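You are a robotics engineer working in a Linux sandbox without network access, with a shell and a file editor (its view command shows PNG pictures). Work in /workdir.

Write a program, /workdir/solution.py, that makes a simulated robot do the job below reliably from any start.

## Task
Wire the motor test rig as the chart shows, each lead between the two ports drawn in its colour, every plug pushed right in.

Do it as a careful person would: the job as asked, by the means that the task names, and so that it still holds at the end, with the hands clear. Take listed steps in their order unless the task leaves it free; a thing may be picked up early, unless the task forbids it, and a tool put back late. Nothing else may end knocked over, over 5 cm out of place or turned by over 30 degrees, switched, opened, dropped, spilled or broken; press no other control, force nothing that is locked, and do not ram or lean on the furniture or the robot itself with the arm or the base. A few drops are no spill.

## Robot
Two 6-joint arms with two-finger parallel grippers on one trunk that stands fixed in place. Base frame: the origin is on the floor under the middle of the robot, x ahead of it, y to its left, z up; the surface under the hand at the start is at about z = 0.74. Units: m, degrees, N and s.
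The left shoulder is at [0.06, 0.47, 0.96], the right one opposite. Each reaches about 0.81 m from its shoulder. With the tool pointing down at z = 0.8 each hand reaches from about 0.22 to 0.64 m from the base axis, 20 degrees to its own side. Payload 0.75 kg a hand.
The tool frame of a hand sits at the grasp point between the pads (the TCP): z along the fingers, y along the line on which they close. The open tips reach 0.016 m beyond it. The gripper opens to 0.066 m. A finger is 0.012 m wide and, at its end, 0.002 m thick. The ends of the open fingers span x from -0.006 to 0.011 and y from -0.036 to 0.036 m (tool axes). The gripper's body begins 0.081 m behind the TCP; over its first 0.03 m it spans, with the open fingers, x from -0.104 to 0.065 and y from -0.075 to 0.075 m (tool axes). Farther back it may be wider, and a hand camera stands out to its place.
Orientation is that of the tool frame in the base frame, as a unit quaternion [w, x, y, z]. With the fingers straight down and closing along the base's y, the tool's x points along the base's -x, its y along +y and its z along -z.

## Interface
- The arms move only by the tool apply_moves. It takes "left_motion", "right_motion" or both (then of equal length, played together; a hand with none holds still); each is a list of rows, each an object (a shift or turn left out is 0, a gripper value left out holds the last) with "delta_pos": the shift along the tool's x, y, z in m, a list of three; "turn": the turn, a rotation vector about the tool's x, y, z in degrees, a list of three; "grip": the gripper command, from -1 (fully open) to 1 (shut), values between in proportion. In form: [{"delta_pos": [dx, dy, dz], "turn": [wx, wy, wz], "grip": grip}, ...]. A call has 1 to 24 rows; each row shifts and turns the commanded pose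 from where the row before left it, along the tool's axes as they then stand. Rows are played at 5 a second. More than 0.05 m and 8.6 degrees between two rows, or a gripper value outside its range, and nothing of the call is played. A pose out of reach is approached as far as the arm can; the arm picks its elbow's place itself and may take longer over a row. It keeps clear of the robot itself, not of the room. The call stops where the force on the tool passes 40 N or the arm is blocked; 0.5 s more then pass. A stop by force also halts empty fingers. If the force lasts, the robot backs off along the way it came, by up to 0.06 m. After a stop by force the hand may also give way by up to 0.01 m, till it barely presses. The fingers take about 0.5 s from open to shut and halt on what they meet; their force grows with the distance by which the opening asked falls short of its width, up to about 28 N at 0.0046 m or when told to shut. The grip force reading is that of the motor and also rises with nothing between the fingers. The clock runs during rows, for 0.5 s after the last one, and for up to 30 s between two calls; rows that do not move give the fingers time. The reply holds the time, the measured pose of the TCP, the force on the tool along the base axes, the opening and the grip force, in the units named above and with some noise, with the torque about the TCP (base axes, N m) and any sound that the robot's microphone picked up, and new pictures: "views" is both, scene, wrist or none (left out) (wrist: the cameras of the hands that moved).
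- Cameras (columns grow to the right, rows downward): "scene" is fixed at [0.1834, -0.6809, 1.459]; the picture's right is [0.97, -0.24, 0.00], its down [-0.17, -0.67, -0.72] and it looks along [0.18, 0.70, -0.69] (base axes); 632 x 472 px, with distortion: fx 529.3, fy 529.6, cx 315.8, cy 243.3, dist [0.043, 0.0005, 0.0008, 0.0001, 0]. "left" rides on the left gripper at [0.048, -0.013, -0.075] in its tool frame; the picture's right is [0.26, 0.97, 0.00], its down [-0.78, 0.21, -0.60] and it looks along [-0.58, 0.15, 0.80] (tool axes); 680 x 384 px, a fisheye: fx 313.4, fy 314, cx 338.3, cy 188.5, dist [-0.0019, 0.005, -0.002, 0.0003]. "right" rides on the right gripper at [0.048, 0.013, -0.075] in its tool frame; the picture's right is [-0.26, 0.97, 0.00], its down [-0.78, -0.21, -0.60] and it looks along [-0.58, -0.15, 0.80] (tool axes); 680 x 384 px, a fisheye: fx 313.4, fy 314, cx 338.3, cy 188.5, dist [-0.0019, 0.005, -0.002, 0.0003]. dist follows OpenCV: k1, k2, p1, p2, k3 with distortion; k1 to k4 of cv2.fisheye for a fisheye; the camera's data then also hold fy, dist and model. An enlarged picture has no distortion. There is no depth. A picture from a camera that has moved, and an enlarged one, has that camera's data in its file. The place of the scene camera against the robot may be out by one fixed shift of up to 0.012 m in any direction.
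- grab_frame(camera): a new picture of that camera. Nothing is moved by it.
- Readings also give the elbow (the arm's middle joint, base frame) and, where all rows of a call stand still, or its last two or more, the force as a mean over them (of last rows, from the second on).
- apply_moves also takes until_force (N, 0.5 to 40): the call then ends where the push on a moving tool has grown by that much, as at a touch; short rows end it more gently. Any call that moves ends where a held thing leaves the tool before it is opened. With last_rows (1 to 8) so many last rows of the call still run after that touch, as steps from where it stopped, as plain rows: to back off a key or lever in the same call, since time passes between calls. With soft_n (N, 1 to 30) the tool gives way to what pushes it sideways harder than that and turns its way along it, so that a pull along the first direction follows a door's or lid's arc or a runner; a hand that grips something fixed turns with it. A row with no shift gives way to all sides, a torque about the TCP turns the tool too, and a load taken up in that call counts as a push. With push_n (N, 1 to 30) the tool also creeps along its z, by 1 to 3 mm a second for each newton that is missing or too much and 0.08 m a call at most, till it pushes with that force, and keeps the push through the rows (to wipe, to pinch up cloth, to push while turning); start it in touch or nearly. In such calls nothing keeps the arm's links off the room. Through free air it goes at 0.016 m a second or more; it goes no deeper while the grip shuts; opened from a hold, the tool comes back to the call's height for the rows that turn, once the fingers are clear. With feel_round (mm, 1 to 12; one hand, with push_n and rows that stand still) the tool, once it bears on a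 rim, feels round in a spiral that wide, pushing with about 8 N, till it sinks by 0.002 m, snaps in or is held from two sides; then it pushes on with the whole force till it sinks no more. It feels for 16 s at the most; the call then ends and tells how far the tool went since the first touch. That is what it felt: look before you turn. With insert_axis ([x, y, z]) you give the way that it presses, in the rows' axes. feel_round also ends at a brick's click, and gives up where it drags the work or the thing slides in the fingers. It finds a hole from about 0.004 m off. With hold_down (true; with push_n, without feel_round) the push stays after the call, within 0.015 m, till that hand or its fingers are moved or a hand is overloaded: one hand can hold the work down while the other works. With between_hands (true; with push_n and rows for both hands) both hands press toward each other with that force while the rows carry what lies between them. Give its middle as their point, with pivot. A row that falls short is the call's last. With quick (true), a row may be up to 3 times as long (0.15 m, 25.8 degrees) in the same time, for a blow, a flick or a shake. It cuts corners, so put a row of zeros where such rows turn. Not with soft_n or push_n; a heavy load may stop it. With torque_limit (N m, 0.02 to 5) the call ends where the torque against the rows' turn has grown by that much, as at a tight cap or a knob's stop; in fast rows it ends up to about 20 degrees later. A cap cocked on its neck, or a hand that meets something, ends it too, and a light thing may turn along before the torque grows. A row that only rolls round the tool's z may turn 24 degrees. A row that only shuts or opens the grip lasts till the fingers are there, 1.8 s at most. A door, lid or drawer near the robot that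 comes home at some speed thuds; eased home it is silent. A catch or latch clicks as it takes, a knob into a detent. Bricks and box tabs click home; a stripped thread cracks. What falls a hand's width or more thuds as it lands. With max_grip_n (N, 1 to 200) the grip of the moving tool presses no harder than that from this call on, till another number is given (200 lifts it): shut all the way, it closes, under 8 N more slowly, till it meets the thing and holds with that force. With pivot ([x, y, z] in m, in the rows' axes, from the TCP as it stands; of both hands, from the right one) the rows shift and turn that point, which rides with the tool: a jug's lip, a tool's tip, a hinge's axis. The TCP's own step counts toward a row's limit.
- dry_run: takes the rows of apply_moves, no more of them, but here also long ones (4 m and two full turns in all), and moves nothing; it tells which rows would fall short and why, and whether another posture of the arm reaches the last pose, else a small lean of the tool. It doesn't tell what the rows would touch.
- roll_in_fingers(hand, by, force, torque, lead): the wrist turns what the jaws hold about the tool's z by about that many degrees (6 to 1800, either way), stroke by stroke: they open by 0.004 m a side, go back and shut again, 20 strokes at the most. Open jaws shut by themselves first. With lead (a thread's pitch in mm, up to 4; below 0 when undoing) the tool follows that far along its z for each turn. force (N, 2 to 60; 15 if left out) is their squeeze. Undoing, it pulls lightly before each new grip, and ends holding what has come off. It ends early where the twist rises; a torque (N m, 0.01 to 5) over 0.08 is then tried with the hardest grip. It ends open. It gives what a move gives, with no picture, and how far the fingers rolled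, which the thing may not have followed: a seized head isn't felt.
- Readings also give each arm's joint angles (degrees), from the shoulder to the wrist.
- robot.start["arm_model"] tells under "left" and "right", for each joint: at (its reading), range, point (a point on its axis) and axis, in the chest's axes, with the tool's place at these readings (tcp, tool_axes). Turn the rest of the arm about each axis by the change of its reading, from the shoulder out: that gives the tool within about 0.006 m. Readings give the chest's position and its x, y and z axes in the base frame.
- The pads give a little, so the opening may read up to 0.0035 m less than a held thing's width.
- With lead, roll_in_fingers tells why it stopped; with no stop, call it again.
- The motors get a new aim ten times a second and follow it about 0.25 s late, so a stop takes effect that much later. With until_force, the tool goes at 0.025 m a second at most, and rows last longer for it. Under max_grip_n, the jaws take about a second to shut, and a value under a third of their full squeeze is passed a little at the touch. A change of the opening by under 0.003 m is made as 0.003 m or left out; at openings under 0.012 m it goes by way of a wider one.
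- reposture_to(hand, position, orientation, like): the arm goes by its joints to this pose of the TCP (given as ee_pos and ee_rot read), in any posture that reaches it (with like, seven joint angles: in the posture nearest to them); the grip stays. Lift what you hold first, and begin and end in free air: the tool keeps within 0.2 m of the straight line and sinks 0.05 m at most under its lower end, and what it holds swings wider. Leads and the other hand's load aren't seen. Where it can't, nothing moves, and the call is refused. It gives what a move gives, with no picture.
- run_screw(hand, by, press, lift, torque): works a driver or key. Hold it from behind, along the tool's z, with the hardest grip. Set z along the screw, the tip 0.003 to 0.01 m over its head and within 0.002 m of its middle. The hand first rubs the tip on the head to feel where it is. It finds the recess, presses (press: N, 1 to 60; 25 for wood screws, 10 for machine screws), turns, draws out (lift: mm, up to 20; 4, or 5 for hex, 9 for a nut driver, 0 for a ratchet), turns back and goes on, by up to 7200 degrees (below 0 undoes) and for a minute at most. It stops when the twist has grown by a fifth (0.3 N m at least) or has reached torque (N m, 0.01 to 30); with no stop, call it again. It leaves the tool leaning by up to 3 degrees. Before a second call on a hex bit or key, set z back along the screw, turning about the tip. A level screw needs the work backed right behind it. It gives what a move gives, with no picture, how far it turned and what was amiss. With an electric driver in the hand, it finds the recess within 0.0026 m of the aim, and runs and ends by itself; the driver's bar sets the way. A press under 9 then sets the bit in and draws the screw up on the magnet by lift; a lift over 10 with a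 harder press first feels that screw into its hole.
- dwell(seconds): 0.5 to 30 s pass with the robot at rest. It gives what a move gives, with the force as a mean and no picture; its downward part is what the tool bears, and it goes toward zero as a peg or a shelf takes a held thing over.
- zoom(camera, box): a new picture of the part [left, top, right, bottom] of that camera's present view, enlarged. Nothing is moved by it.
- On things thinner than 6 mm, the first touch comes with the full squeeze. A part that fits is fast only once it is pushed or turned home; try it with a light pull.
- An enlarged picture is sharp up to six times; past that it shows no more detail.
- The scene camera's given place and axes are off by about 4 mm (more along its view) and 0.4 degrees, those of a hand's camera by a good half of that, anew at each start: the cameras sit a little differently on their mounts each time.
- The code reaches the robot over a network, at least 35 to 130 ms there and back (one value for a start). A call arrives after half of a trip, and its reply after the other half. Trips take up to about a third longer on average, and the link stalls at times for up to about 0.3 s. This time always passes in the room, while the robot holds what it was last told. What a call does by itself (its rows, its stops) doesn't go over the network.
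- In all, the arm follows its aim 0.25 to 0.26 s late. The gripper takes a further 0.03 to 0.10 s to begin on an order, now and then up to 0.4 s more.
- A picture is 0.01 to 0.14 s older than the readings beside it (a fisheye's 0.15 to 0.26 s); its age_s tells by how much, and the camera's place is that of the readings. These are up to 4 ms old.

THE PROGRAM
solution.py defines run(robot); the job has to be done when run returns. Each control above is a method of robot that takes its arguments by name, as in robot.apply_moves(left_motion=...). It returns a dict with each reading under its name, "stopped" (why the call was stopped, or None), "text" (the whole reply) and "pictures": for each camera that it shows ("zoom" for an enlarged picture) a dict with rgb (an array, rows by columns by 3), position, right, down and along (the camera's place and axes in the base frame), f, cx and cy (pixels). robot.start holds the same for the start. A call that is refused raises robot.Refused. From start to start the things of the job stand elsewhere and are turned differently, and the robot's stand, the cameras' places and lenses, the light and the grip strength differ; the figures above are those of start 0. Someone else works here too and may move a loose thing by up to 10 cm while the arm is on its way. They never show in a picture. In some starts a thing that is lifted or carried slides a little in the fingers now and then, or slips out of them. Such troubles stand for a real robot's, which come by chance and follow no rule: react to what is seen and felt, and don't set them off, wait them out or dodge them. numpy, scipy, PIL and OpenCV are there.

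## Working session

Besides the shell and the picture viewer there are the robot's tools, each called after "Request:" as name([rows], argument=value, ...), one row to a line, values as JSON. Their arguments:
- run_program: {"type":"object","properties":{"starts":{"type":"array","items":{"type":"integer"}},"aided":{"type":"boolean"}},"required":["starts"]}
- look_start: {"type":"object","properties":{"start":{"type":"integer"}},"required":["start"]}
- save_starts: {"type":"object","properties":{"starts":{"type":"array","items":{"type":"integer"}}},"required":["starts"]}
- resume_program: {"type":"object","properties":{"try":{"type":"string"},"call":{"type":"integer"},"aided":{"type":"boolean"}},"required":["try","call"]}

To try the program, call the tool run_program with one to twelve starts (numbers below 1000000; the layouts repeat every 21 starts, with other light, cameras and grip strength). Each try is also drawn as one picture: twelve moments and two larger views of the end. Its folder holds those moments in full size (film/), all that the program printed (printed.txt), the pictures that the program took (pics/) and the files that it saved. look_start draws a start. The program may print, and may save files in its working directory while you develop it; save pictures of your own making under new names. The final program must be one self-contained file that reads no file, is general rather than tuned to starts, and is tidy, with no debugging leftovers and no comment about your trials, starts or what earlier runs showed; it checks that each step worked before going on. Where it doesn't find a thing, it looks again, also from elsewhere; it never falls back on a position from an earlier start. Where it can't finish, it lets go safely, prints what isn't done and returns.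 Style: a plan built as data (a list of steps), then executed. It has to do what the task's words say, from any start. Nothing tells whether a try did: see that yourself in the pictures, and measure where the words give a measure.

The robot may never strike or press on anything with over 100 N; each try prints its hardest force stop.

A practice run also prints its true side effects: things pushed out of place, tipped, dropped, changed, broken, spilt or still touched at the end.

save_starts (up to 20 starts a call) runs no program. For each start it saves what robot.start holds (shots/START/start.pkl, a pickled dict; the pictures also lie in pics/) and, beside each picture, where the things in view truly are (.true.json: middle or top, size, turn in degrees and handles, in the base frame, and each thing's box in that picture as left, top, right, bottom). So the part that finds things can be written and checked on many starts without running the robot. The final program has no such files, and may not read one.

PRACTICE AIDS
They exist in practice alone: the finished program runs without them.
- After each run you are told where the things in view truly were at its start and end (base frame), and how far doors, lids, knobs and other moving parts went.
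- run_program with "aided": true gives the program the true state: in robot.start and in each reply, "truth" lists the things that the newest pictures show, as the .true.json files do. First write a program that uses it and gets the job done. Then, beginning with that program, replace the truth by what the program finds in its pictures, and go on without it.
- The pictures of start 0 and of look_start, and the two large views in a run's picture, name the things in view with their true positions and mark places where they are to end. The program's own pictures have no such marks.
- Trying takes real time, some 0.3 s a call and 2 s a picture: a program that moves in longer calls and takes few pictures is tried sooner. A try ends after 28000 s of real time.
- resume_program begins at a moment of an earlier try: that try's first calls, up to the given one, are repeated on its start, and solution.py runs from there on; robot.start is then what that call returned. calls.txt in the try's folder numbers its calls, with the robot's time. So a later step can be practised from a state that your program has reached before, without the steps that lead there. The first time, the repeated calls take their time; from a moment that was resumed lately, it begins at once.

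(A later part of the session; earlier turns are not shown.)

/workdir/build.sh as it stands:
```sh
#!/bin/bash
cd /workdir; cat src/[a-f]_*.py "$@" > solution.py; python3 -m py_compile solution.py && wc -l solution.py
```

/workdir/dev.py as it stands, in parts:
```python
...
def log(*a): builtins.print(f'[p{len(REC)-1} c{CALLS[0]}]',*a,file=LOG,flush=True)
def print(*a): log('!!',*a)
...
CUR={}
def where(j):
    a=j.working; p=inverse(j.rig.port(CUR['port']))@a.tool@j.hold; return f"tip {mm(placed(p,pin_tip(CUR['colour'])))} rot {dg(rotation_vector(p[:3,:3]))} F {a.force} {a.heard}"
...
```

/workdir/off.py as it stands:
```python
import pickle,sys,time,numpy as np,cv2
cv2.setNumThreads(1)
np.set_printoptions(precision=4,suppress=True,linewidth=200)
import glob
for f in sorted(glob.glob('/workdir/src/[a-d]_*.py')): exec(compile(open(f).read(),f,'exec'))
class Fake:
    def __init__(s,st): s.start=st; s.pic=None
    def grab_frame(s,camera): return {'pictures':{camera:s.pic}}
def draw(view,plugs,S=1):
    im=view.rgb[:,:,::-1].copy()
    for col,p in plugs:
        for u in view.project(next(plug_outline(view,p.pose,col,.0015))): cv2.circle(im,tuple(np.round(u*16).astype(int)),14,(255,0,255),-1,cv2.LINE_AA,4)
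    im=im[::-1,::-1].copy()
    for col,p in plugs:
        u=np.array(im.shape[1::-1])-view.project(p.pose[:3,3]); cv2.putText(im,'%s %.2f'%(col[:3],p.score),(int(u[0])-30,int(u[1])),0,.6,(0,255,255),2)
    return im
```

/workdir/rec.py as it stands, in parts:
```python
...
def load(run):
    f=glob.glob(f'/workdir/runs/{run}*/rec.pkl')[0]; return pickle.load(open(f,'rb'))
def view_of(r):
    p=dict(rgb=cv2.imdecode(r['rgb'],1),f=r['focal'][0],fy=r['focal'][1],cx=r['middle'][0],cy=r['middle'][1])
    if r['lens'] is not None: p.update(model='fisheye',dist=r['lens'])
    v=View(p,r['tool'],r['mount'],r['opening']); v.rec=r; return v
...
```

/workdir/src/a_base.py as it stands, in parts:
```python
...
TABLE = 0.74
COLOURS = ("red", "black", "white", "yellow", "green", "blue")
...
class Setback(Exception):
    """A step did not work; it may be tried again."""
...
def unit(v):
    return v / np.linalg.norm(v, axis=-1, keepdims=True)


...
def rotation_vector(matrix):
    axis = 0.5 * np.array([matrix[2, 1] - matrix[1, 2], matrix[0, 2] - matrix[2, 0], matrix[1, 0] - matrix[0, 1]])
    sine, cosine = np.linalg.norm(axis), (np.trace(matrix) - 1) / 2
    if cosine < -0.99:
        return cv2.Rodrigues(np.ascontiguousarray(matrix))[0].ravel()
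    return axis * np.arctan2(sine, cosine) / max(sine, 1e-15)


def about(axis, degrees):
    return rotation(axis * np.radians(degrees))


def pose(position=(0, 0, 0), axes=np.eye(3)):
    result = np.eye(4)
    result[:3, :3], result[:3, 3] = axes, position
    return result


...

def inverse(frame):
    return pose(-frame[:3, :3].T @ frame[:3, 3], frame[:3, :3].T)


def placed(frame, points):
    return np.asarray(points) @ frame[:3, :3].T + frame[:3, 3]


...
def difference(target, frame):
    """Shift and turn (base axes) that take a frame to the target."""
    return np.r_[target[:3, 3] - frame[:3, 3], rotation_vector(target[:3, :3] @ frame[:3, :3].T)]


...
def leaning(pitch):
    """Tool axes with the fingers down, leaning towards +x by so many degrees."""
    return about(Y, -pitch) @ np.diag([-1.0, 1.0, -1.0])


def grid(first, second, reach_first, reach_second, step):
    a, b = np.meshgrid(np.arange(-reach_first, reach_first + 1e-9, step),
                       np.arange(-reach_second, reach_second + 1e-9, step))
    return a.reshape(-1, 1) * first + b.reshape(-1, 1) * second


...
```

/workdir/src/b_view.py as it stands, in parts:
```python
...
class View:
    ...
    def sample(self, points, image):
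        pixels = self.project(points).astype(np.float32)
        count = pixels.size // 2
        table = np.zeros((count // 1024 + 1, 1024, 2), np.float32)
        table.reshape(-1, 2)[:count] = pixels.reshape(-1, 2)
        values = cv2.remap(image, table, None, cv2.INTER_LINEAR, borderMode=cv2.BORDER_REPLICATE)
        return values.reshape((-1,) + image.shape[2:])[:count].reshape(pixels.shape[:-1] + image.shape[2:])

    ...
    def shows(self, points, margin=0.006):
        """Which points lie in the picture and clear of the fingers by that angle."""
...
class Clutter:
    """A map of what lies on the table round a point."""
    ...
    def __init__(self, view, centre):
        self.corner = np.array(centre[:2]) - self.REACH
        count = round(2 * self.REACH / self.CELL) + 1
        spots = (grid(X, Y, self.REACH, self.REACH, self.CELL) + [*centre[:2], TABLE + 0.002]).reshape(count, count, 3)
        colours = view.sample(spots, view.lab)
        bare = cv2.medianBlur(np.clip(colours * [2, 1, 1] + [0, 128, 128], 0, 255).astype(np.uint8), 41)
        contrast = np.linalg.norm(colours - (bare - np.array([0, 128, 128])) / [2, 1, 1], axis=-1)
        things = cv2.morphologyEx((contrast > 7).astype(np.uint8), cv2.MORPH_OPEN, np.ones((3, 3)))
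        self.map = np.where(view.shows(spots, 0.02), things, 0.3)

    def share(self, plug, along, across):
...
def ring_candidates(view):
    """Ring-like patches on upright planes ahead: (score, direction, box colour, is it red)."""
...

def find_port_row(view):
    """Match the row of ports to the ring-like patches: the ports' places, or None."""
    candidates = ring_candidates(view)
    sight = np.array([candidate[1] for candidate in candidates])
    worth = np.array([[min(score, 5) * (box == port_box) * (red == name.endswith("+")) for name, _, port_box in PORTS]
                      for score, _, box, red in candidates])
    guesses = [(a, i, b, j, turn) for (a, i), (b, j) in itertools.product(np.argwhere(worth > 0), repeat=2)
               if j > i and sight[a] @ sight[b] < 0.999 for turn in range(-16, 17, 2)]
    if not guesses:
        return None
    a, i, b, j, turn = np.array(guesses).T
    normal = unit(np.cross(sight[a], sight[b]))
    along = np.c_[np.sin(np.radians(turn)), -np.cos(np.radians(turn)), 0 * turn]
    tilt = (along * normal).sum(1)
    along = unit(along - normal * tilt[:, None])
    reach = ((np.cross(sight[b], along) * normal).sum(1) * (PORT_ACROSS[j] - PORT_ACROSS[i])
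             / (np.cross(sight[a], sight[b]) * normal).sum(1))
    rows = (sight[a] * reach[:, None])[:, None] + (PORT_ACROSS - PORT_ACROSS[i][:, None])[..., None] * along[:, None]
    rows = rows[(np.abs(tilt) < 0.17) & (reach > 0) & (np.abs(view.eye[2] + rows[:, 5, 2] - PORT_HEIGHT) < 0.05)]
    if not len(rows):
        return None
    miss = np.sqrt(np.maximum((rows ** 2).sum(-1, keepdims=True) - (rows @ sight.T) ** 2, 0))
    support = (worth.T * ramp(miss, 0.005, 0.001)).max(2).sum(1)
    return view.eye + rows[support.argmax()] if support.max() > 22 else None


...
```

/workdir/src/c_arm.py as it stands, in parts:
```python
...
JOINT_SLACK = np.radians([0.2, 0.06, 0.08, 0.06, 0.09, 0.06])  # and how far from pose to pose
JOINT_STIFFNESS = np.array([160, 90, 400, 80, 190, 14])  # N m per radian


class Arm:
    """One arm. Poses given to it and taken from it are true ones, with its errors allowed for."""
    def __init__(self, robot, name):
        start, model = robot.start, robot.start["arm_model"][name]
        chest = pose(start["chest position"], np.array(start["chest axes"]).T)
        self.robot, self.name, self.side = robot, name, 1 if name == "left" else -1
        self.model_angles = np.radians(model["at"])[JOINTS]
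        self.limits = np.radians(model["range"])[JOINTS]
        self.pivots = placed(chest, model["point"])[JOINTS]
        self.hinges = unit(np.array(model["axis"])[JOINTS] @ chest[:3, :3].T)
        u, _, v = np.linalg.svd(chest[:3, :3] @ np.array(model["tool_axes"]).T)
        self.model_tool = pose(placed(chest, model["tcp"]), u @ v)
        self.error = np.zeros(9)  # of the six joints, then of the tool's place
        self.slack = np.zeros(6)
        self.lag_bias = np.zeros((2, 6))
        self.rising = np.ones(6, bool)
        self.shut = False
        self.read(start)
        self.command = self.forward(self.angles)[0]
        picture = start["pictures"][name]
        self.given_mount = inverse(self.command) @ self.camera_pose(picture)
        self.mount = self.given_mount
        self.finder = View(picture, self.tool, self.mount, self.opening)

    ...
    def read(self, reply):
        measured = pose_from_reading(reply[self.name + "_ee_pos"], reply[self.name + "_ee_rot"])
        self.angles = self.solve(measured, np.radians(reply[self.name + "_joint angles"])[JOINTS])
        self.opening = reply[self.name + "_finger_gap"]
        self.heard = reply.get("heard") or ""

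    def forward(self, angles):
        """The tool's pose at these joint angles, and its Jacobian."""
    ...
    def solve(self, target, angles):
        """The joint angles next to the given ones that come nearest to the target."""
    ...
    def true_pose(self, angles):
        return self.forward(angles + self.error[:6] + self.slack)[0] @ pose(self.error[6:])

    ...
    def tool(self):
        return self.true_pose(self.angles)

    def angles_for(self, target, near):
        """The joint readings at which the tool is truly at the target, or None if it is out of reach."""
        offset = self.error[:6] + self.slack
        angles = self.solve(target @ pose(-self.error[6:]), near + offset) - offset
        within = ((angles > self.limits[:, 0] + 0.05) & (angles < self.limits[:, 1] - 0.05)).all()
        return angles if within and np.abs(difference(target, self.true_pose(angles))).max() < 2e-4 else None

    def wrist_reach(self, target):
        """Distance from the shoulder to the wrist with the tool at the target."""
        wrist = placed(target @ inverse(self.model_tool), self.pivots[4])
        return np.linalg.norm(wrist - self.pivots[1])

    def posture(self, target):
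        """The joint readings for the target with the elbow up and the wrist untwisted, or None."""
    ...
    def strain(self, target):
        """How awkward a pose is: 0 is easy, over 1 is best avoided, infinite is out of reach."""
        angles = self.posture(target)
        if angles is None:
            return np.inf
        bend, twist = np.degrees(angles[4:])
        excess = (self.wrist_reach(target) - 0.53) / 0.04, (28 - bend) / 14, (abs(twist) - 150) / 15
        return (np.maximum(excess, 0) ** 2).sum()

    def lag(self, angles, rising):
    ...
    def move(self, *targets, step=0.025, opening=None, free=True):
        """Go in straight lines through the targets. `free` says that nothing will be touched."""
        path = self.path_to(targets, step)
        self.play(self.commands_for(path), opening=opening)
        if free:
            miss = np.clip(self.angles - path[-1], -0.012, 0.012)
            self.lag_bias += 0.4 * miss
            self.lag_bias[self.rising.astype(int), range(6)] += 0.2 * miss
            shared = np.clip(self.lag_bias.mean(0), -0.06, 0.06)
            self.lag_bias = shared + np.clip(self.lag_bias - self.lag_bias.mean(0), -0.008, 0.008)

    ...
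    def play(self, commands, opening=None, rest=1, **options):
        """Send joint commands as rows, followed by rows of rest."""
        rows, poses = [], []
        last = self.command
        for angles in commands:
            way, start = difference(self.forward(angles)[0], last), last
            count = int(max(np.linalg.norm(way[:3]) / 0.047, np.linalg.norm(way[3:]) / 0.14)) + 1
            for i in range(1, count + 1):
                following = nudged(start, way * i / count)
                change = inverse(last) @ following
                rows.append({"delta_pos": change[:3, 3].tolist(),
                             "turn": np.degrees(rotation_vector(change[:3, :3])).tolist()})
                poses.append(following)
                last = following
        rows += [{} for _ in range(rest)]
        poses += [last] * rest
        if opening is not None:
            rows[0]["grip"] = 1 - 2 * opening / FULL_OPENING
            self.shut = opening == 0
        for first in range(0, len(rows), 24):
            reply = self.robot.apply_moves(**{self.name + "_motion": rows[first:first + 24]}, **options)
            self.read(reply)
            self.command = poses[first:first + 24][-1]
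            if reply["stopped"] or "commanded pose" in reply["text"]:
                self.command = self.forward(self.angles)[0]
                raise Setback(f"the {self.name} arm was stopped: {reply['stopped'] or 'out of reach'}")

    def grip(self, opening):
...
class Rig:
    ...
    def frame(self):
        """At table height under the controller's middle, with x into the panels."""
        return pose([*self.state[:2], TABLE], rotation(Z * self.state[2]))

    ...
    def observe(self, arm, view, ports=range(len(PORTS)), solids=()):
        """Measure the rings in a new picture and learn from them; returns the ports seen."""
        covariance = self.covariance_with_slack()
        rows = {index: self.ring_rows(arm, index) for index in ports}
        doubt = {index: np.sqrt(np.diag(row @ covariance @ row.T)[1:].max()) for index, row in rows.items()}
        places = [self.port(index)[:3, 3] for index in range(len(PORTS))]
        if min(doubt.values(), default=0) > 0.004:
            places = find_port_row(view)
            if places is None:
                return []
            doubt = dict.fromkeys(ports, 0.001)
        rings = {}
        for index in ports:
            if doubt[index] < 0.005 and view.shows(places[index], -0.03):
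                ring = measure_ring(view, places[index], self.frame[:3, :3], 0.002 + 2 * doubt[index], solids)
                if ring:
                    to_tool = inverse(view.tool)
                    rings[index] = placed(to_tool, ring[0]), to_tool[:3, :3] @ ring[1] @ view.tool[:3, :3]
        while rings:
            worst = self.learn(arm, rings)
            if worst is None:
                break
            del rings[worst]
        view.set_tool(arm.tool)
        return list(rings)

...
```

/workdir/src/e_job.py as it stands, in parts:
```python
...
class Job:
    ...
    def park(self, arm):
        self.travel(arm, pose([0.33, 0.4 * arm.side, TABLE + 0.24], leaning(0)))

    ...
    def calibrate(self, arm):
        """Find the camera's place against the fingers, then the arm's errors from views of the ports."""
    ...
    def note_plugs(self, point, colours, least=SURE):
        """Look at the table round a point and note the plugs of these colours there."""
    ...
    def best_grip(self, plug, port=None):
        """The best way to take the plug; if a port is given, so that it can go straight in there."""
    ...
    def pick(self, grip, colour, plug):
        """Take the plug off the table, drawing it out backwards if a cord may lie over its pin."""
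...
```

View /workdir/v/a.png

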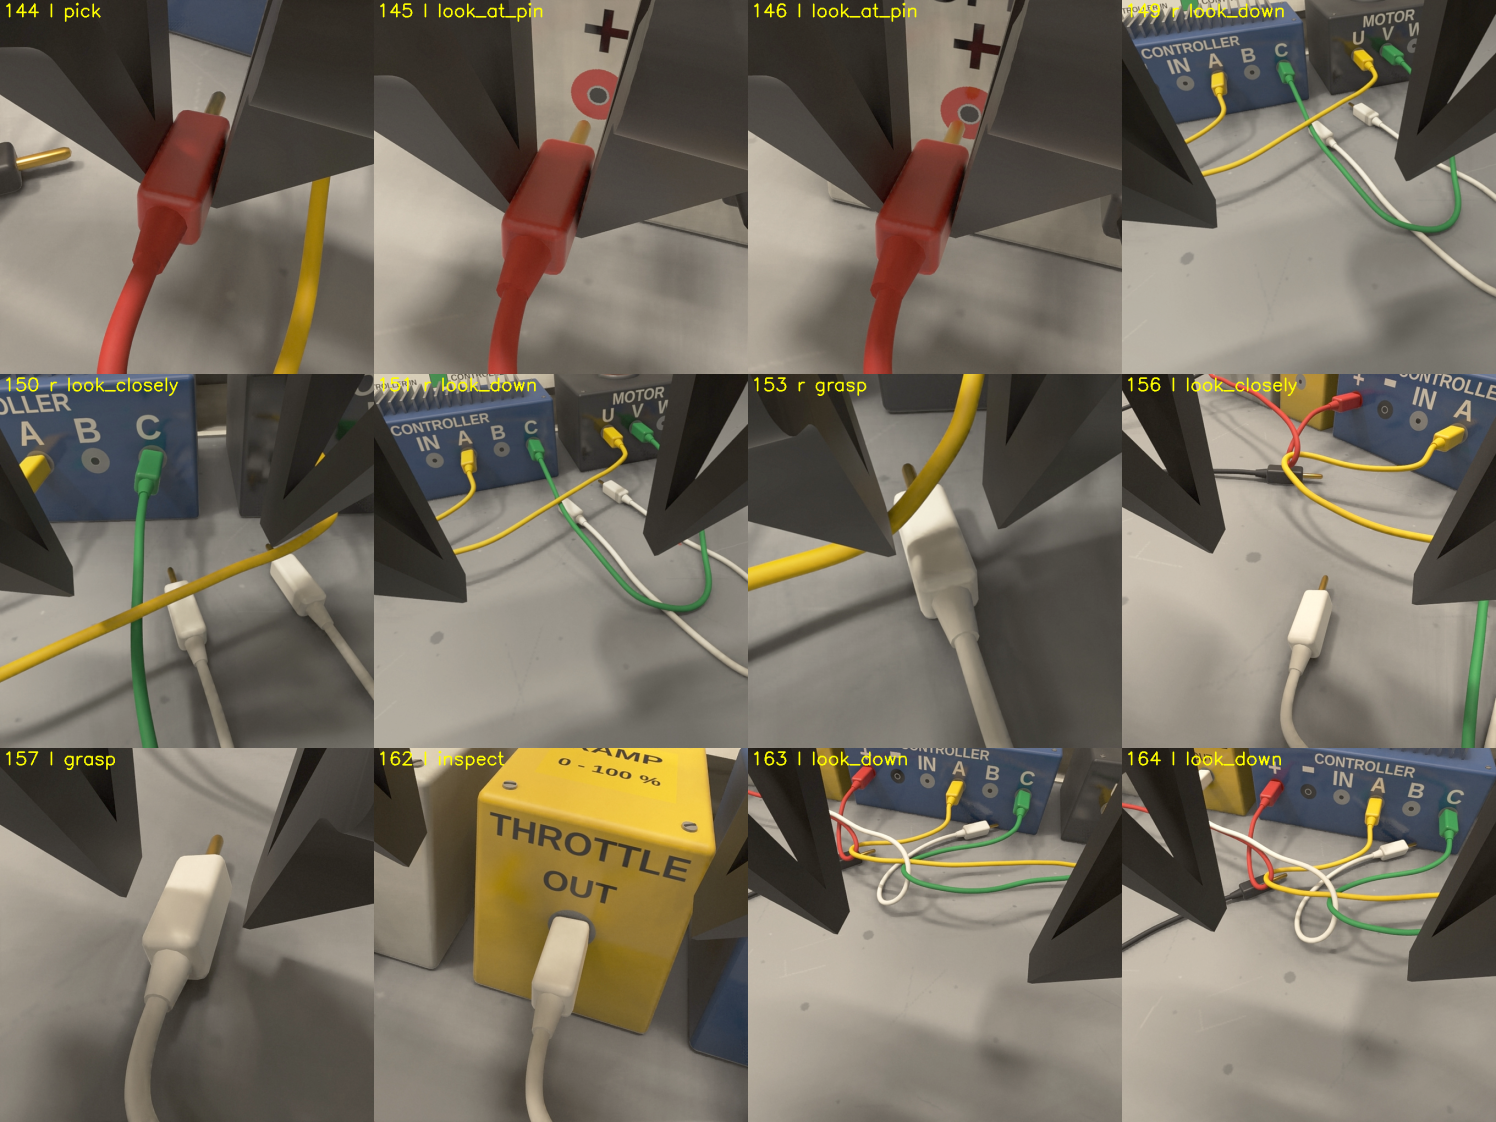

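```bash
cd /workdir && cp -r src src_012 && python3 - <<'E'
import re
def sub(f,a,b):
    s=open(f).read(); assert s.count(a)==1,(f,a,s.count(a)); open(f,'w').write(s.replace(a,b))
A,B,C,E_='src/a_base.py','src/b_view.py','src/c_arm.py','src/e_job.py'
sub(A,'''def inverse(frame):''','''def quaternion_of(frame):
    turn = rotation_vector(frame[:3, :3])
    angle = np.linalg.norm(turn)
    return [float(np.cos(angle / 2)), *(turn * np.sin(angle / 2) / max(angle, 1e-15)).tolist()]


def inverse(frame):''')
# ---- arm
sub(C,'''        self.shut = False
        self.read(start)''','''        self.shut = False
        self.adrift = True  # whether the commanded pose is known only roughly
        self.read(start)''')
sub(C,'''        """The joint readings at which the tool is truly at the target, or None if it is out of reach."""
        offset = self.error[:6] + self.slack
        angles = self.solve(target @ pose(-self.error[6:]), near + offset) - offset
        within = ((angles > self.limits[:, 0] + 0.05) & (angles < self.limits[:, 1] - 0.05)).all()
        return angles if within and np.abs(difference(target, self.true_pose(angles))).max() < 2e-4 else None
''','''        """The joint readings with the tool truly at the target, or None if it gets no nearer than a centimetre."""
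        offset = self.error[:6] + self.slack
        angles = self.solve(target @ pose(-self.error[6:]), near + offset) - offset
        angles = np.clip(angles, self.limits[:, 0] + 0.03, self.limits[:, 1] - 0.03)
        return angles if (np.abs(difference(target, self.true_pose(angles))) < [0.01] * 3 + [0.05] * 3).all() else None
''')
sub(C,'''        if angles is None:
            return np.inf
        bend, twist = np.degrees(angles[4:])
        excess = (self.wrist_reach(target) - 0.53) / 0.04, (28 - bend) / 14, (abs(twist) - 150) / 15
        return (np.maximum(excess, 0) ** 2).sum()
''','''        if angles is None or ((angles < self.limits[:, 0] + 0.05) | (angles > self.limits[:, 1] - 0.05)).any():
            return np.inf
        _, _, elbow, _, bend, twist = np.degrees(angles)
        heel = placed(self.forward(angles)[0], -0.065 * Z)
        room = heel[0] - FRAME_FRONT if target[2, 3] < FRAME_TOP else 1
        if room < 0 or elbow > 152:
            return np.inf
        excess = ((self.wrist_reach(target) - 0.53) / 0.04, (28 - bend) / 14, (abs(twist) - 150) / 15,
                  (elbow - 142) / 8, (0.015 - room) / 0.015)
        return (np.maximum(excess, 0) ** 2).sum()
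''')
sub(C,'''JOINT_STIFFNESS = np.array([160, 90, 400, 80, 190, 14])  # N m per radian
''','''JOINT_STIFFNESS = np.array([160, 90, 400, 80, 190, 14])  # N m per radian
FRAME_FRONT, FRAME_TOP = 0.253, 0.865  # a hand that is lower keeps its heel ahead of the robot's own frame
''')
sub(C,'''        if free:
            miss''','''        if free and not self.adrift:
            miss''')
sub(C,'''            if reply["stopped"] or "commanded pose" in reply["text"]:
                self.command = self.forward(self.angles)[0]
                raise Setback(f"the {self.name} arm was stopped: {reply['stopped'] or 'out of reach'}")
''','''            if reply["stopped"] or "out of reach" in reply["text"]:
                lag = 0 if reply["stopped"] else self.lag(self.angles, self.rising)
                self.command, self.adrift = self.forward(self.angles - lag)[0], True
                raise Setback(f"the {self.name} arm was stopped: {reply['stopped'] or 'out of reach'}")

    def settle_command(self):
        """In free air, command the present pose outright, so that later rows start from a known one."""
        here, like = self.forward(self.angles)[0], np.insert(np.degrees(self.angles), 2, 0)
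        try:
            reply = self.robot.reposture_to(hand=self.name, position=here[:3, 3].tolist(),
                                            orientation=quaternion_of(here), like=like.tolist())
        except self.robot.Refused:
            return
        self.read(reply)
        self.command, self.adrift = here, bool(reply["stopped"])
''')
sub(C,'''            places = find_port_row(view)
''','''            places = find_port_row(view, np.array(places), 0.005 + 3 * np.array(list(doubt.values())).max())
''')
sub(B,'''def find_port_row(view):
    """Match the row of ports to the ring-like patches: the ports' places, or None."""
    candidates = ring_candidates(view)
''','''def find_port_row(view, expected, tolerance):
    """Match the row of ports to the ring-like patches: their places, not far off the expected ones, or None."""
    candidates = ring_candidates(view)
    if len(candidates) < 4:
        return None
''')
sub(B,'''    if not len(rows):
        return None
    miss =''','''    nearest = np.linalg.norm(expected - view.eye, axis=1).argmin()
    rows = rows[np.linalg.norm(np.cross(unit(rows[:, nearest]), expected[nearest] - view.eye), axis=1) < tolerance]
    if not len(rows):
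        return None
    miss =''')
sub(B,'''        colours = view.sample(spots, view.lab)
        bare = cv2.medianBlur(np.clip(colours * [2, 1, 1] + [0, 128, 128], 0, 255).astype(np.uint8), 41)
        contrast = np.linalg.norm(colours - (bare - np.array([0, 128, 128])) / [2, 1, 1], axis=-1)
        things = cv2.morphologyEx((contrast > 7).astype(np.uint8), cv2.MORPH_OPEN, np.ones((3, 3)))
        self.map = np.where(view.shows(spots, 0.02), things, 0.3)
''','''        seen = view.shows(spots, 0.02)
        self.layers = {}
        for colour in COLOURS:
            cue = view.sample(spots, view.cue(colour))
            if colour in ("white", "black"):
                disc = cv2.getStructuringElement(cv2.MORPH_ELLIPSE, (19, 19))
                cue = cv2.morphologyEx(np.where(seen, cue, 9).astype(np.float32), cv2.MORPH_TOPHAT, disc)
                cue *= view.sample(spots, view.cue("plain")) * 0.5
            self.layers[colour] = cv2.morphologyEx(((cue > 0.5) & seen).astype(np.uint8), cv2.MORPH_OPEN, np.ones((2, 2)))
        self.map = np.where(seen, np.max(list(self.layers.values()), 0), 0.3)
''')
E
cat > t2.py <<'E'
from rec import *
ims=[]
for run,idx in [('012_start0',[20,33,73,167,273,297]),('012_start2',[110,146]),('012_start3',[98,150,152,156,164,109,123,262])]:
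    st,R,M=load(run)
    for i in idx:
        r=R[i]; v=view_of(r); p=pose(r['point'])
        C=Clutter(v,p[:3,3])
        pts=placed(pose(p[:3,3]*[1,1,0]+Z*(TABLE+.002)),grid(-Y,-X,.06,.075,.0006)).reshape(251,201,3)
        a=v.sample(pts,v.rgb)[:,:,::-1].copy(); cells=((pts[...,:2]-C.corner)/C.CELL).round().astype(int); m=C.map[cells[...,1],cells[...,0]]
        b=np.dstack([m*255]*3).astype(np.uint8)
        for c,col in dict(red=(0,0,255),yellow=(0,255,255),green=(0,255,0),blue=(255,0,0),black=(255,0,255)).items(): b[C.layers[c][cells[...,1],cells[...,0]]>0]=col
        cv2.putText(b,f'{i} {r["by"][:8]}',(2,14),0,.5,(0,255,255))
        ims.append(np.hstack([a,b]))
G(ims,4,'v/a.png')
E
python3 t2.py
```

```text
(no output)
```

View /workdir/v/a.png

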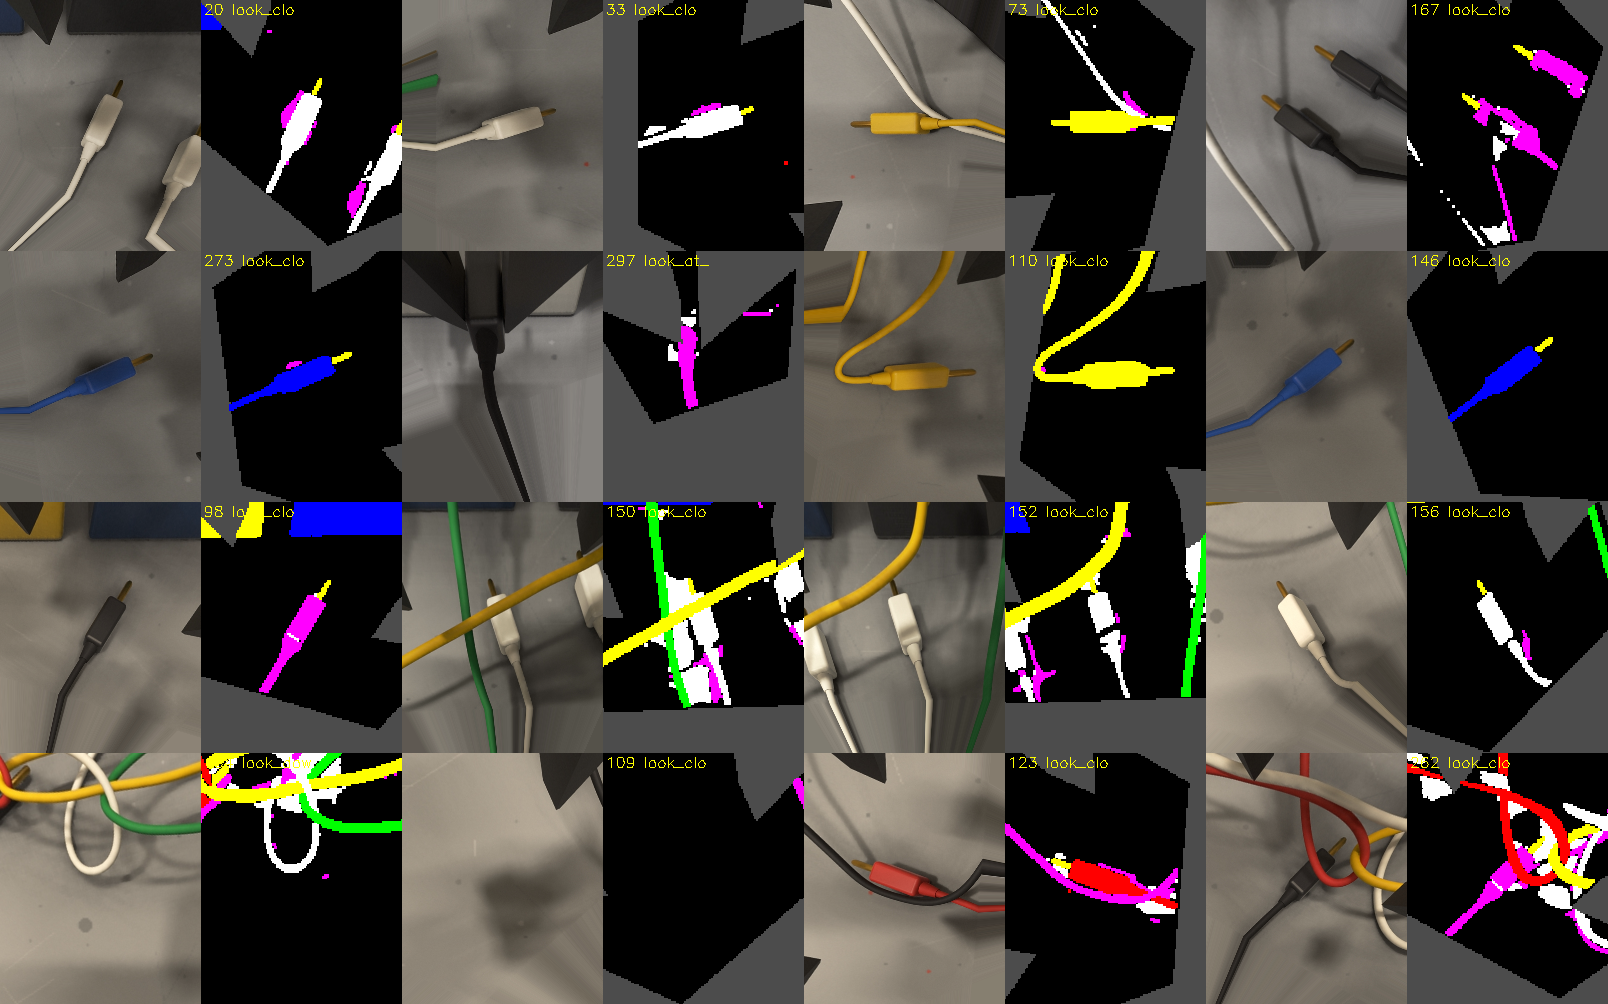

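```bash
cd /workdir && cat > exp.py <<'E'
def run(robot):
    try: exp(robot)
    except Exception: log(traceback.format_exc())
def exp(robot):
    job=Job(robot); L,R=job.arms
    job.park(R); job.park(L); L.settle_command(); R.settle_command()
    job.calibrate(L)
    R.move(pose([.3,-.55,1.0],leaning(0)))
    n=[0]
    def snap(tag):
        p=robot.zoom(camera='scene',box=[120,0,520,330])['pictures']['zoom']['rgb'][:,:,::-1].copy()
        cv2.putText(p,tag,(5,25),0,.8,(0,0,255),2); cv2.imwrite(f's{n[0]:02d}.png',p); n[0]+=1
    job.note_plugs([job.rig.state[0]-.11,.2],COLOURS); job.note_plugs([job.rig.state[0]-.11,.1],COLOURS)
    c,plug=min(((c,p) for c in COLOURS for p in job.loose[c]),key=lambda e:abs(e[1][1,3]-.17))
    CUR.update(job=job,colour=c,port=0)
    g=job.best_grip(plug); job.pick(g,c,plug); snap('picked')
    x,y=L.tool[:2,3]
    for h in (.15,.25,.33,.4,.46):
        try: L.move(pose([.38,y,TABLE+h],leaning(20)))
        except Setback as e: log(e)
        snap(f'up {h}'); log(h,L.force,L.strain(L.tool))
    L.move(pose([.36,.05,TABLE+.46],leaning(20))); snap('across'); snap('across+')
    for p in ([.36,.05,.40],[.36,.07,.35],[.36,.1,.28],[.37,.14,.2],[.39,.18,.12],[.42,.22,.06]):
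        L.move(pose(np.array(p)+Z*TABLE,leaning(20))); snap(str(p))
E
./build.sh dev.py exp.py
```

```text
1621 solution.py
```

Request:
run_program(starts=[3])

```text
start 3: the program ran to its end; ended at 50 s after 40 calls; force stops 0; side effects: rig black lead b is still touched; picture: runs/014_start3/film.png
truly, at the start (base frame, m): red test lead middle [0.294, 0.349, 0.743]; red plug middle [0.394, 0.426, 0.746], turned -66.0 degrees; red plug middle [0.414, 0.366, 0.746], turned -65.0 degrees; black test lead middle [0.343, 0.173, 0.743]; black plug middle [0.456, 0.218, 0.746], turned -80.0 degrees; black plug middle [0.466, 0.165, 0.746], turned -80.0 degrees; white test lead middle [0.361, -0.087, 0.743]; white plug middle [0.467, -0.026, 0.746], turned -73.0 degrees; white plug middle [0.483, -0.077, 0.746], turned -73.0 degrees; yellow test lead middle [0.361, 0.315, 0.744]; yellow plug middle [0.463, 0.323, 0.746], turned -111.0 degrees; yellow plug middle [0.49, 0.264, 0.746], turned -105.0 degrees; blue test lead middle [0.273, -0.261, 0.743]; blue plug middle [0.359, -0.173, 0.746], turned -57.0 degrees; blue plug middle [0.388, -0.218, 0.746], turned -57.0 degrees; green test lead middle [0.327, 0.083, 0.743]
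truly, at the end (base frame, m): red test lead middle [0.294, 0.349, 0.743]; red plug middle [0.394, 0.426, 0.746], turned -66.0 degrees; red plug middle [0.414, 0.366, 0.746], turned -65.0 degrees; black test lead middle [0.341, 0.161, 1.025]; black plug middle [0.371, 0.195, 0.82], turned 74.0 degrees; black plug middle [0.4, 0.161, 1.186], turned -89.0 degrees; white test lead middle [0.361, -0.087, 0.743]; white plug middle [0.467, -0.026, 0.746], turned -73.0 degrees; white plug middle [0.483, -0.077, 0.746], turned -73.0 degrees; yellow test lead middle [0.361, 0.315, 0.744]; yellow plug middle [0.463, 0.323, 0.746], turned -111.0 degrees; yellow plug middle [0.49, 0.264, 0.746], turned -105.0 degrees; blue test lead middle [0.273, -0.261, 0.743]; blue plug middle [0.359, -0.173, 0.746], turned -57.0 degrees; blue plug middle [0.388, -0.218, 0.746], turned -57.0 degrees; green test lead middle [0.327, 0.083, 0.743]
```

```bash
cd /workdir && tail -22 runs/014_start3/log.txt | cut -c1-200; python3 -c "
from rec import *
G([cv2.resize(cv2.imread(f),None,fx=.7,fy=.7,interpolation=cv2.INTER_AREA) for f in sorted(glob.glob('runs/014_start3/s*.png'))],3,'v/a.png')"
```

```text
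[p4 c0] cal left [-0.  -0.5  0.5  1.7  1.6  2.2] [-1.1 -1.4  0.5] [ 0.5238  0.068  -0.003 ]
[p6 c0] pick left 20 0 0.0 [449.5 160.7 745.1] 10
[p9 c0]  hold [ 1.5  0.3 13.3] [ 0.  20.2 -0. ] 0.0108 0.76
[p9 c0] 0.15 [ 5. -5. -4.] 0.0
[p9 c0] 0.25 [ 2.  0. -4.] 0.0
[p9 c0] 0.33 [ 1. -0. -5.] 0.0
[p9 c0] 0.4 [-5.  7. -6.] 0.11613297987539381
[p9 c0] 0.46 [ -6.   8. -10.] 2.033268553668886
[p9 c0] Traceback (most recent call last):
  File "solution.py", line 1599, in run
    try: exp(robot)
         ~~~^^^^^^^
  File "solution.py", line 1619, in exp
    L.move(pose([.36,.05,TABLE+.46],leaning(20))); snap('across'); snap('across+')
    ~~~~~~^^^^^^^^^^^^^^^^^^^^^^^^^^^^^^^^^^^^^^^
  File "solution.py", line 753, in move
    path = self.path_to(targets, step)
  File "solution.py", line 737, in path_to
    raise Setback(f"the {self.name} arm cannot reach")
<run_path>.Setback: the left arm cannot reach
```

View /workdir/v/a.png

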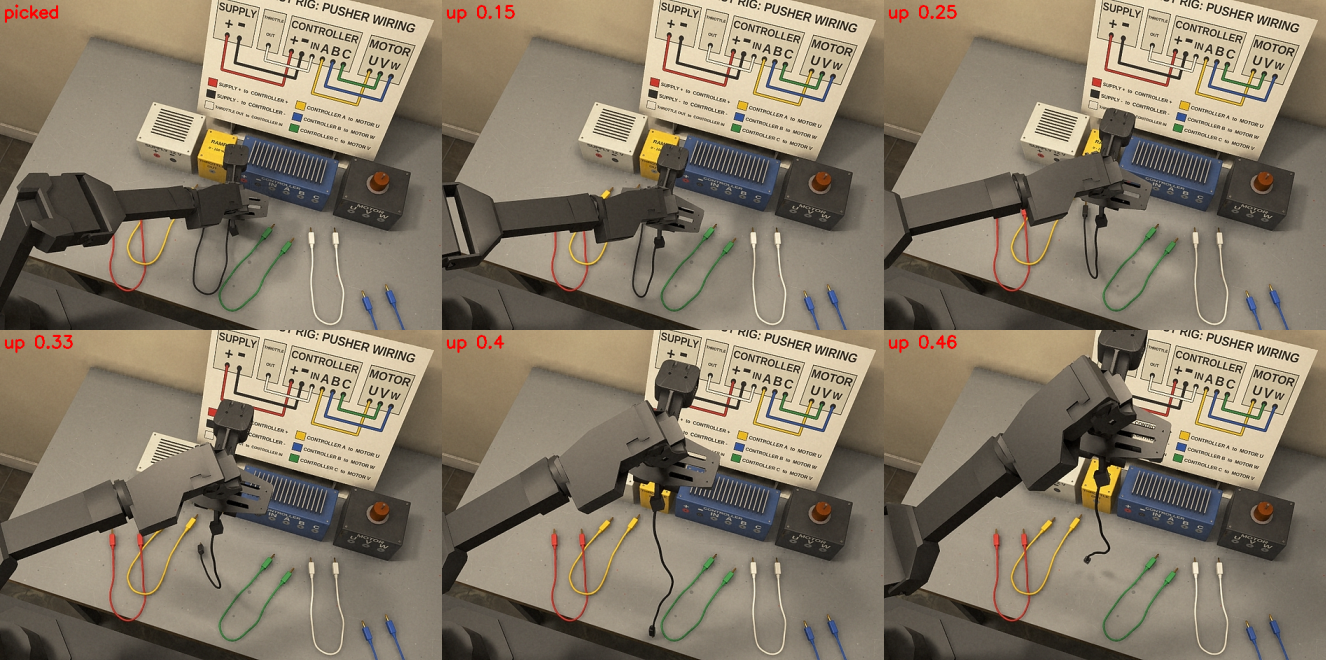

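```bash
cd /workdir && cat > t3.py <<'E'
from rec import *
st=pickle.load(open('shots/3/start.pkl','rb')); L=Arm(Fake(st),'left')
for h in (.42,.3,.2):
  for x in (.34,):
    print('h',h,'x',x,' y:',np.arange(-.2,.56,.075))
    for yaw in (0,-30,-60):
      for pitch in (20,35,50,65):
        o=[]
        for y in np.arange(-.2,.56,.075):
            T=pose([x,y,TABLE+h],about(Z,yaw)@leaning(pitch)); s=L.strain(T); q=L.posture(T)
            o.append('   -   ' if s==np.inf else '%3.1f/%-3.0f'%(min(s,9.9),np.degrees(q[4])))
        print(str(yaw).rjust(4),pitch,*o)
E
python3 t3.py
```

```text
h 0.42 x 0.34  y: [-0.2   -0.125 -0.05   0.025  0.1    0.175  0.25   0.325  0.4    0.475  0.55 ]
   0 20    -       -       -       -    1.3/103 0.0/96  0.0/92  0.0/89  0.0/88  0.0/88  0.0/88 
   0 35    -       -       -       -    0.1/90  0.0/84  0.0/80  0.0/76  0.0/73  0.0/71  0.0/73 
   0 50    -       -       -    0.9/88  0.0/80  0.0/75  0.0/71  0.0/66  0.0/58  0.0/54  0.0/59 
   0 65    -       -       -    0.0/80  0.0/76  0.0/72  0.0/67  0.0/60  0.0/47  0.0/35  0.0/49 
 -30 20    -       -       -       -    0.5/93  0.0/88  0.0/86  0.0/86  0.0/88  0.0/92  0.0/95 
 -30 35    -       -       -    0.6/79  0.0/72  0.0/69  0.0/68  0.0/69  0.0/73  0.0/81  0.0/88 
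 -30 50    -       -    1.1/68  0.0/59  0.0/54  0.0/51  0.0/49  0.0/50  0.0/60  0.0/74  0.0/84 
 -30 65    -       -    0.0/51  0.0/45  0.0/41  0.0/36  0.0/30  0.0/31  0.0/50  0.0/71  0.0/84 
 -60 20    -       -       -       -    0.4/91  0.0/88  0.0/88  0.0/91  0.0/95  0.0/100 0.0/105
 -60 35    -       -       -    0.2/71  0.0/68  0.0/68  0.0/72  0.0/79  0.0/88  0.0/97  0.0/104
 -60 50    -       -    0.2/51  0.0/46  0.0/45  0.0/49  0.0/57  0.0/70  0.0/85  0.0/97  0.0/105
 -60 65    -    0.4/33  0.0/25  0.2/22  0.1/24  0.0/32  0.0/47  0.0/66  0.0/85  0.0/98  0.0/107
h 0.3 x 0.34  y: [-0.2   -0.125 -0.05   0.025  0.1    0.175  0.25   0.325  0.4    0.475  0.55 ]
   0 20    -       -       -    0.6/87  0.0/78  0.0/73  0.0/69  0.0/67  0.0/66  0.0/65  0.0/66 
   0 35    -       -       -    0.0/77  0.0/70  0.0/64  0.0/60  0.0/55  0.0/51  0.0/49  0.0/52 
   0 50    -       -    1.2/81  0.0/72  0.0/66  0.0/61  0.0/55  0.0/49  0.0/38  0.0/31  0.0/40 
   0 65    -       -    0.4/77  0.0/72  0.0/67  0.0/63  0.0/58  0.1/50  1.5/33     -    1.3/37 
 -30 20    -       -       -    0.0/75  0.0/68  0.0/65  0.0/63  0.0/64  0.0/66  0.0/69  0.0/73 
 -30 35    -       -    0.3/65  0.0/56  0.0/50  0.0/47  0.0/45  0.0/46  0.0/52  0.0/61  0.0/69 
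 -30 50    -    1.4/59  0.0/48  0.0/42  0.0/36  0.0/31  0.0/26  0.0/27  0.0/40  0.0/58  0.0/69 
 -30 65    -    0.1/47  0.0/41  0.0/37  0.0/32  0.0/26  0.9/15  3.2/7   1.4/37  0.4/61  0.0/74 
 -60 20    -       -    2.0/83  0.0/71  0.0/66  0.0/64  0.0/65  0.0/68  0.0/73  0.0/79  0.0/83 
 -60 35    -       -    0.0/54  0.0/47  0.0/45  0.0/46  0.0/50  0.0/58  0.0/69  0.0/78  0.0/85 
 -60 50    -    0.2/37  0.0/28  0.1/24  0.1/23  0.0/28  0.0/39  0.0/54  0.0/69  0.0/81  0.0/90 
 -60 65 1.1/24  1.3/12  3.0/4   3.1/3   1.5/11  0.2/22  0.0/37  0.0/57  0.0/75  0.0/87  0.0/96 
h 0.2 x 0.34  y: [-0.2   -0.125 -0.05   0.025  0.1    0.175  0.25   0.325  0.4    0.475  0.55 ]
   0 20    -       -    1.9/84  0.0/70  0.0/61  0.0/55  0.0/50  0.0/47  0.0/45  0.0/44  0.0/45 
   0 35    -       -    0.7/74  0.0/63  0.0/55  0.0/49  0.0/43  0.0/37  0.3/30  0.8/26  0.2/31 
   0 50    -       -    0.2/70  0.0/62  0.0/56  0.0/51  0.0/45  0.7/37     -       -       -   
   0 65    -       -    0.0/72  0.0/67  0.0/63  0.0/60  0.0/56     -       -       -       -   
 -30 20    -       -    0.5/69  0.0/58  0.0/51  0.0/46  0.0/43  0.0/43  0.0/45  0.0/49  0.0/54 
 -30 35    -    1.9/64  0.0/49  0.0/41  0.0/34  0.0/28  0.1/24  0.1/24  0.3/31  0.1/42  0.0/51 
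 -30 50    -    0.2/47  0.0/38  0.0/31  0.0/26  0.3/20  1.8/11     -       -       -    0.1/56 
 -30 65    -    0.0/42  0.0/39  0.0/38  0.0/37  0.0/35     -       -       -       -    0.7/67 
 -60 20    -       -    0.2/62  0.0/53  0.0/48  0.0/45  0.0/46  0.0/49  0.0/54  0.0/59  0.0/64 
 -60 35    -    0.6/48  0.0/37  0.0/30  0.0/26  0.0/26  0.0/31  0.0/40  0.0/51  0.0/61  0.0/69 
 -60 50 1.9/36  0.2/21  1.4/12  2.5/6   2.0/8   0.7/16  0.0/28  0.3/42  0.1/57  0.0/68  0.0/76 
 -60 65 1.7/11  2.1/8   8.8/-14 9.9/-20 0.7/26  0.1/33  1.2/42     -    0.8/67  0.0/77  0.0/85 
```

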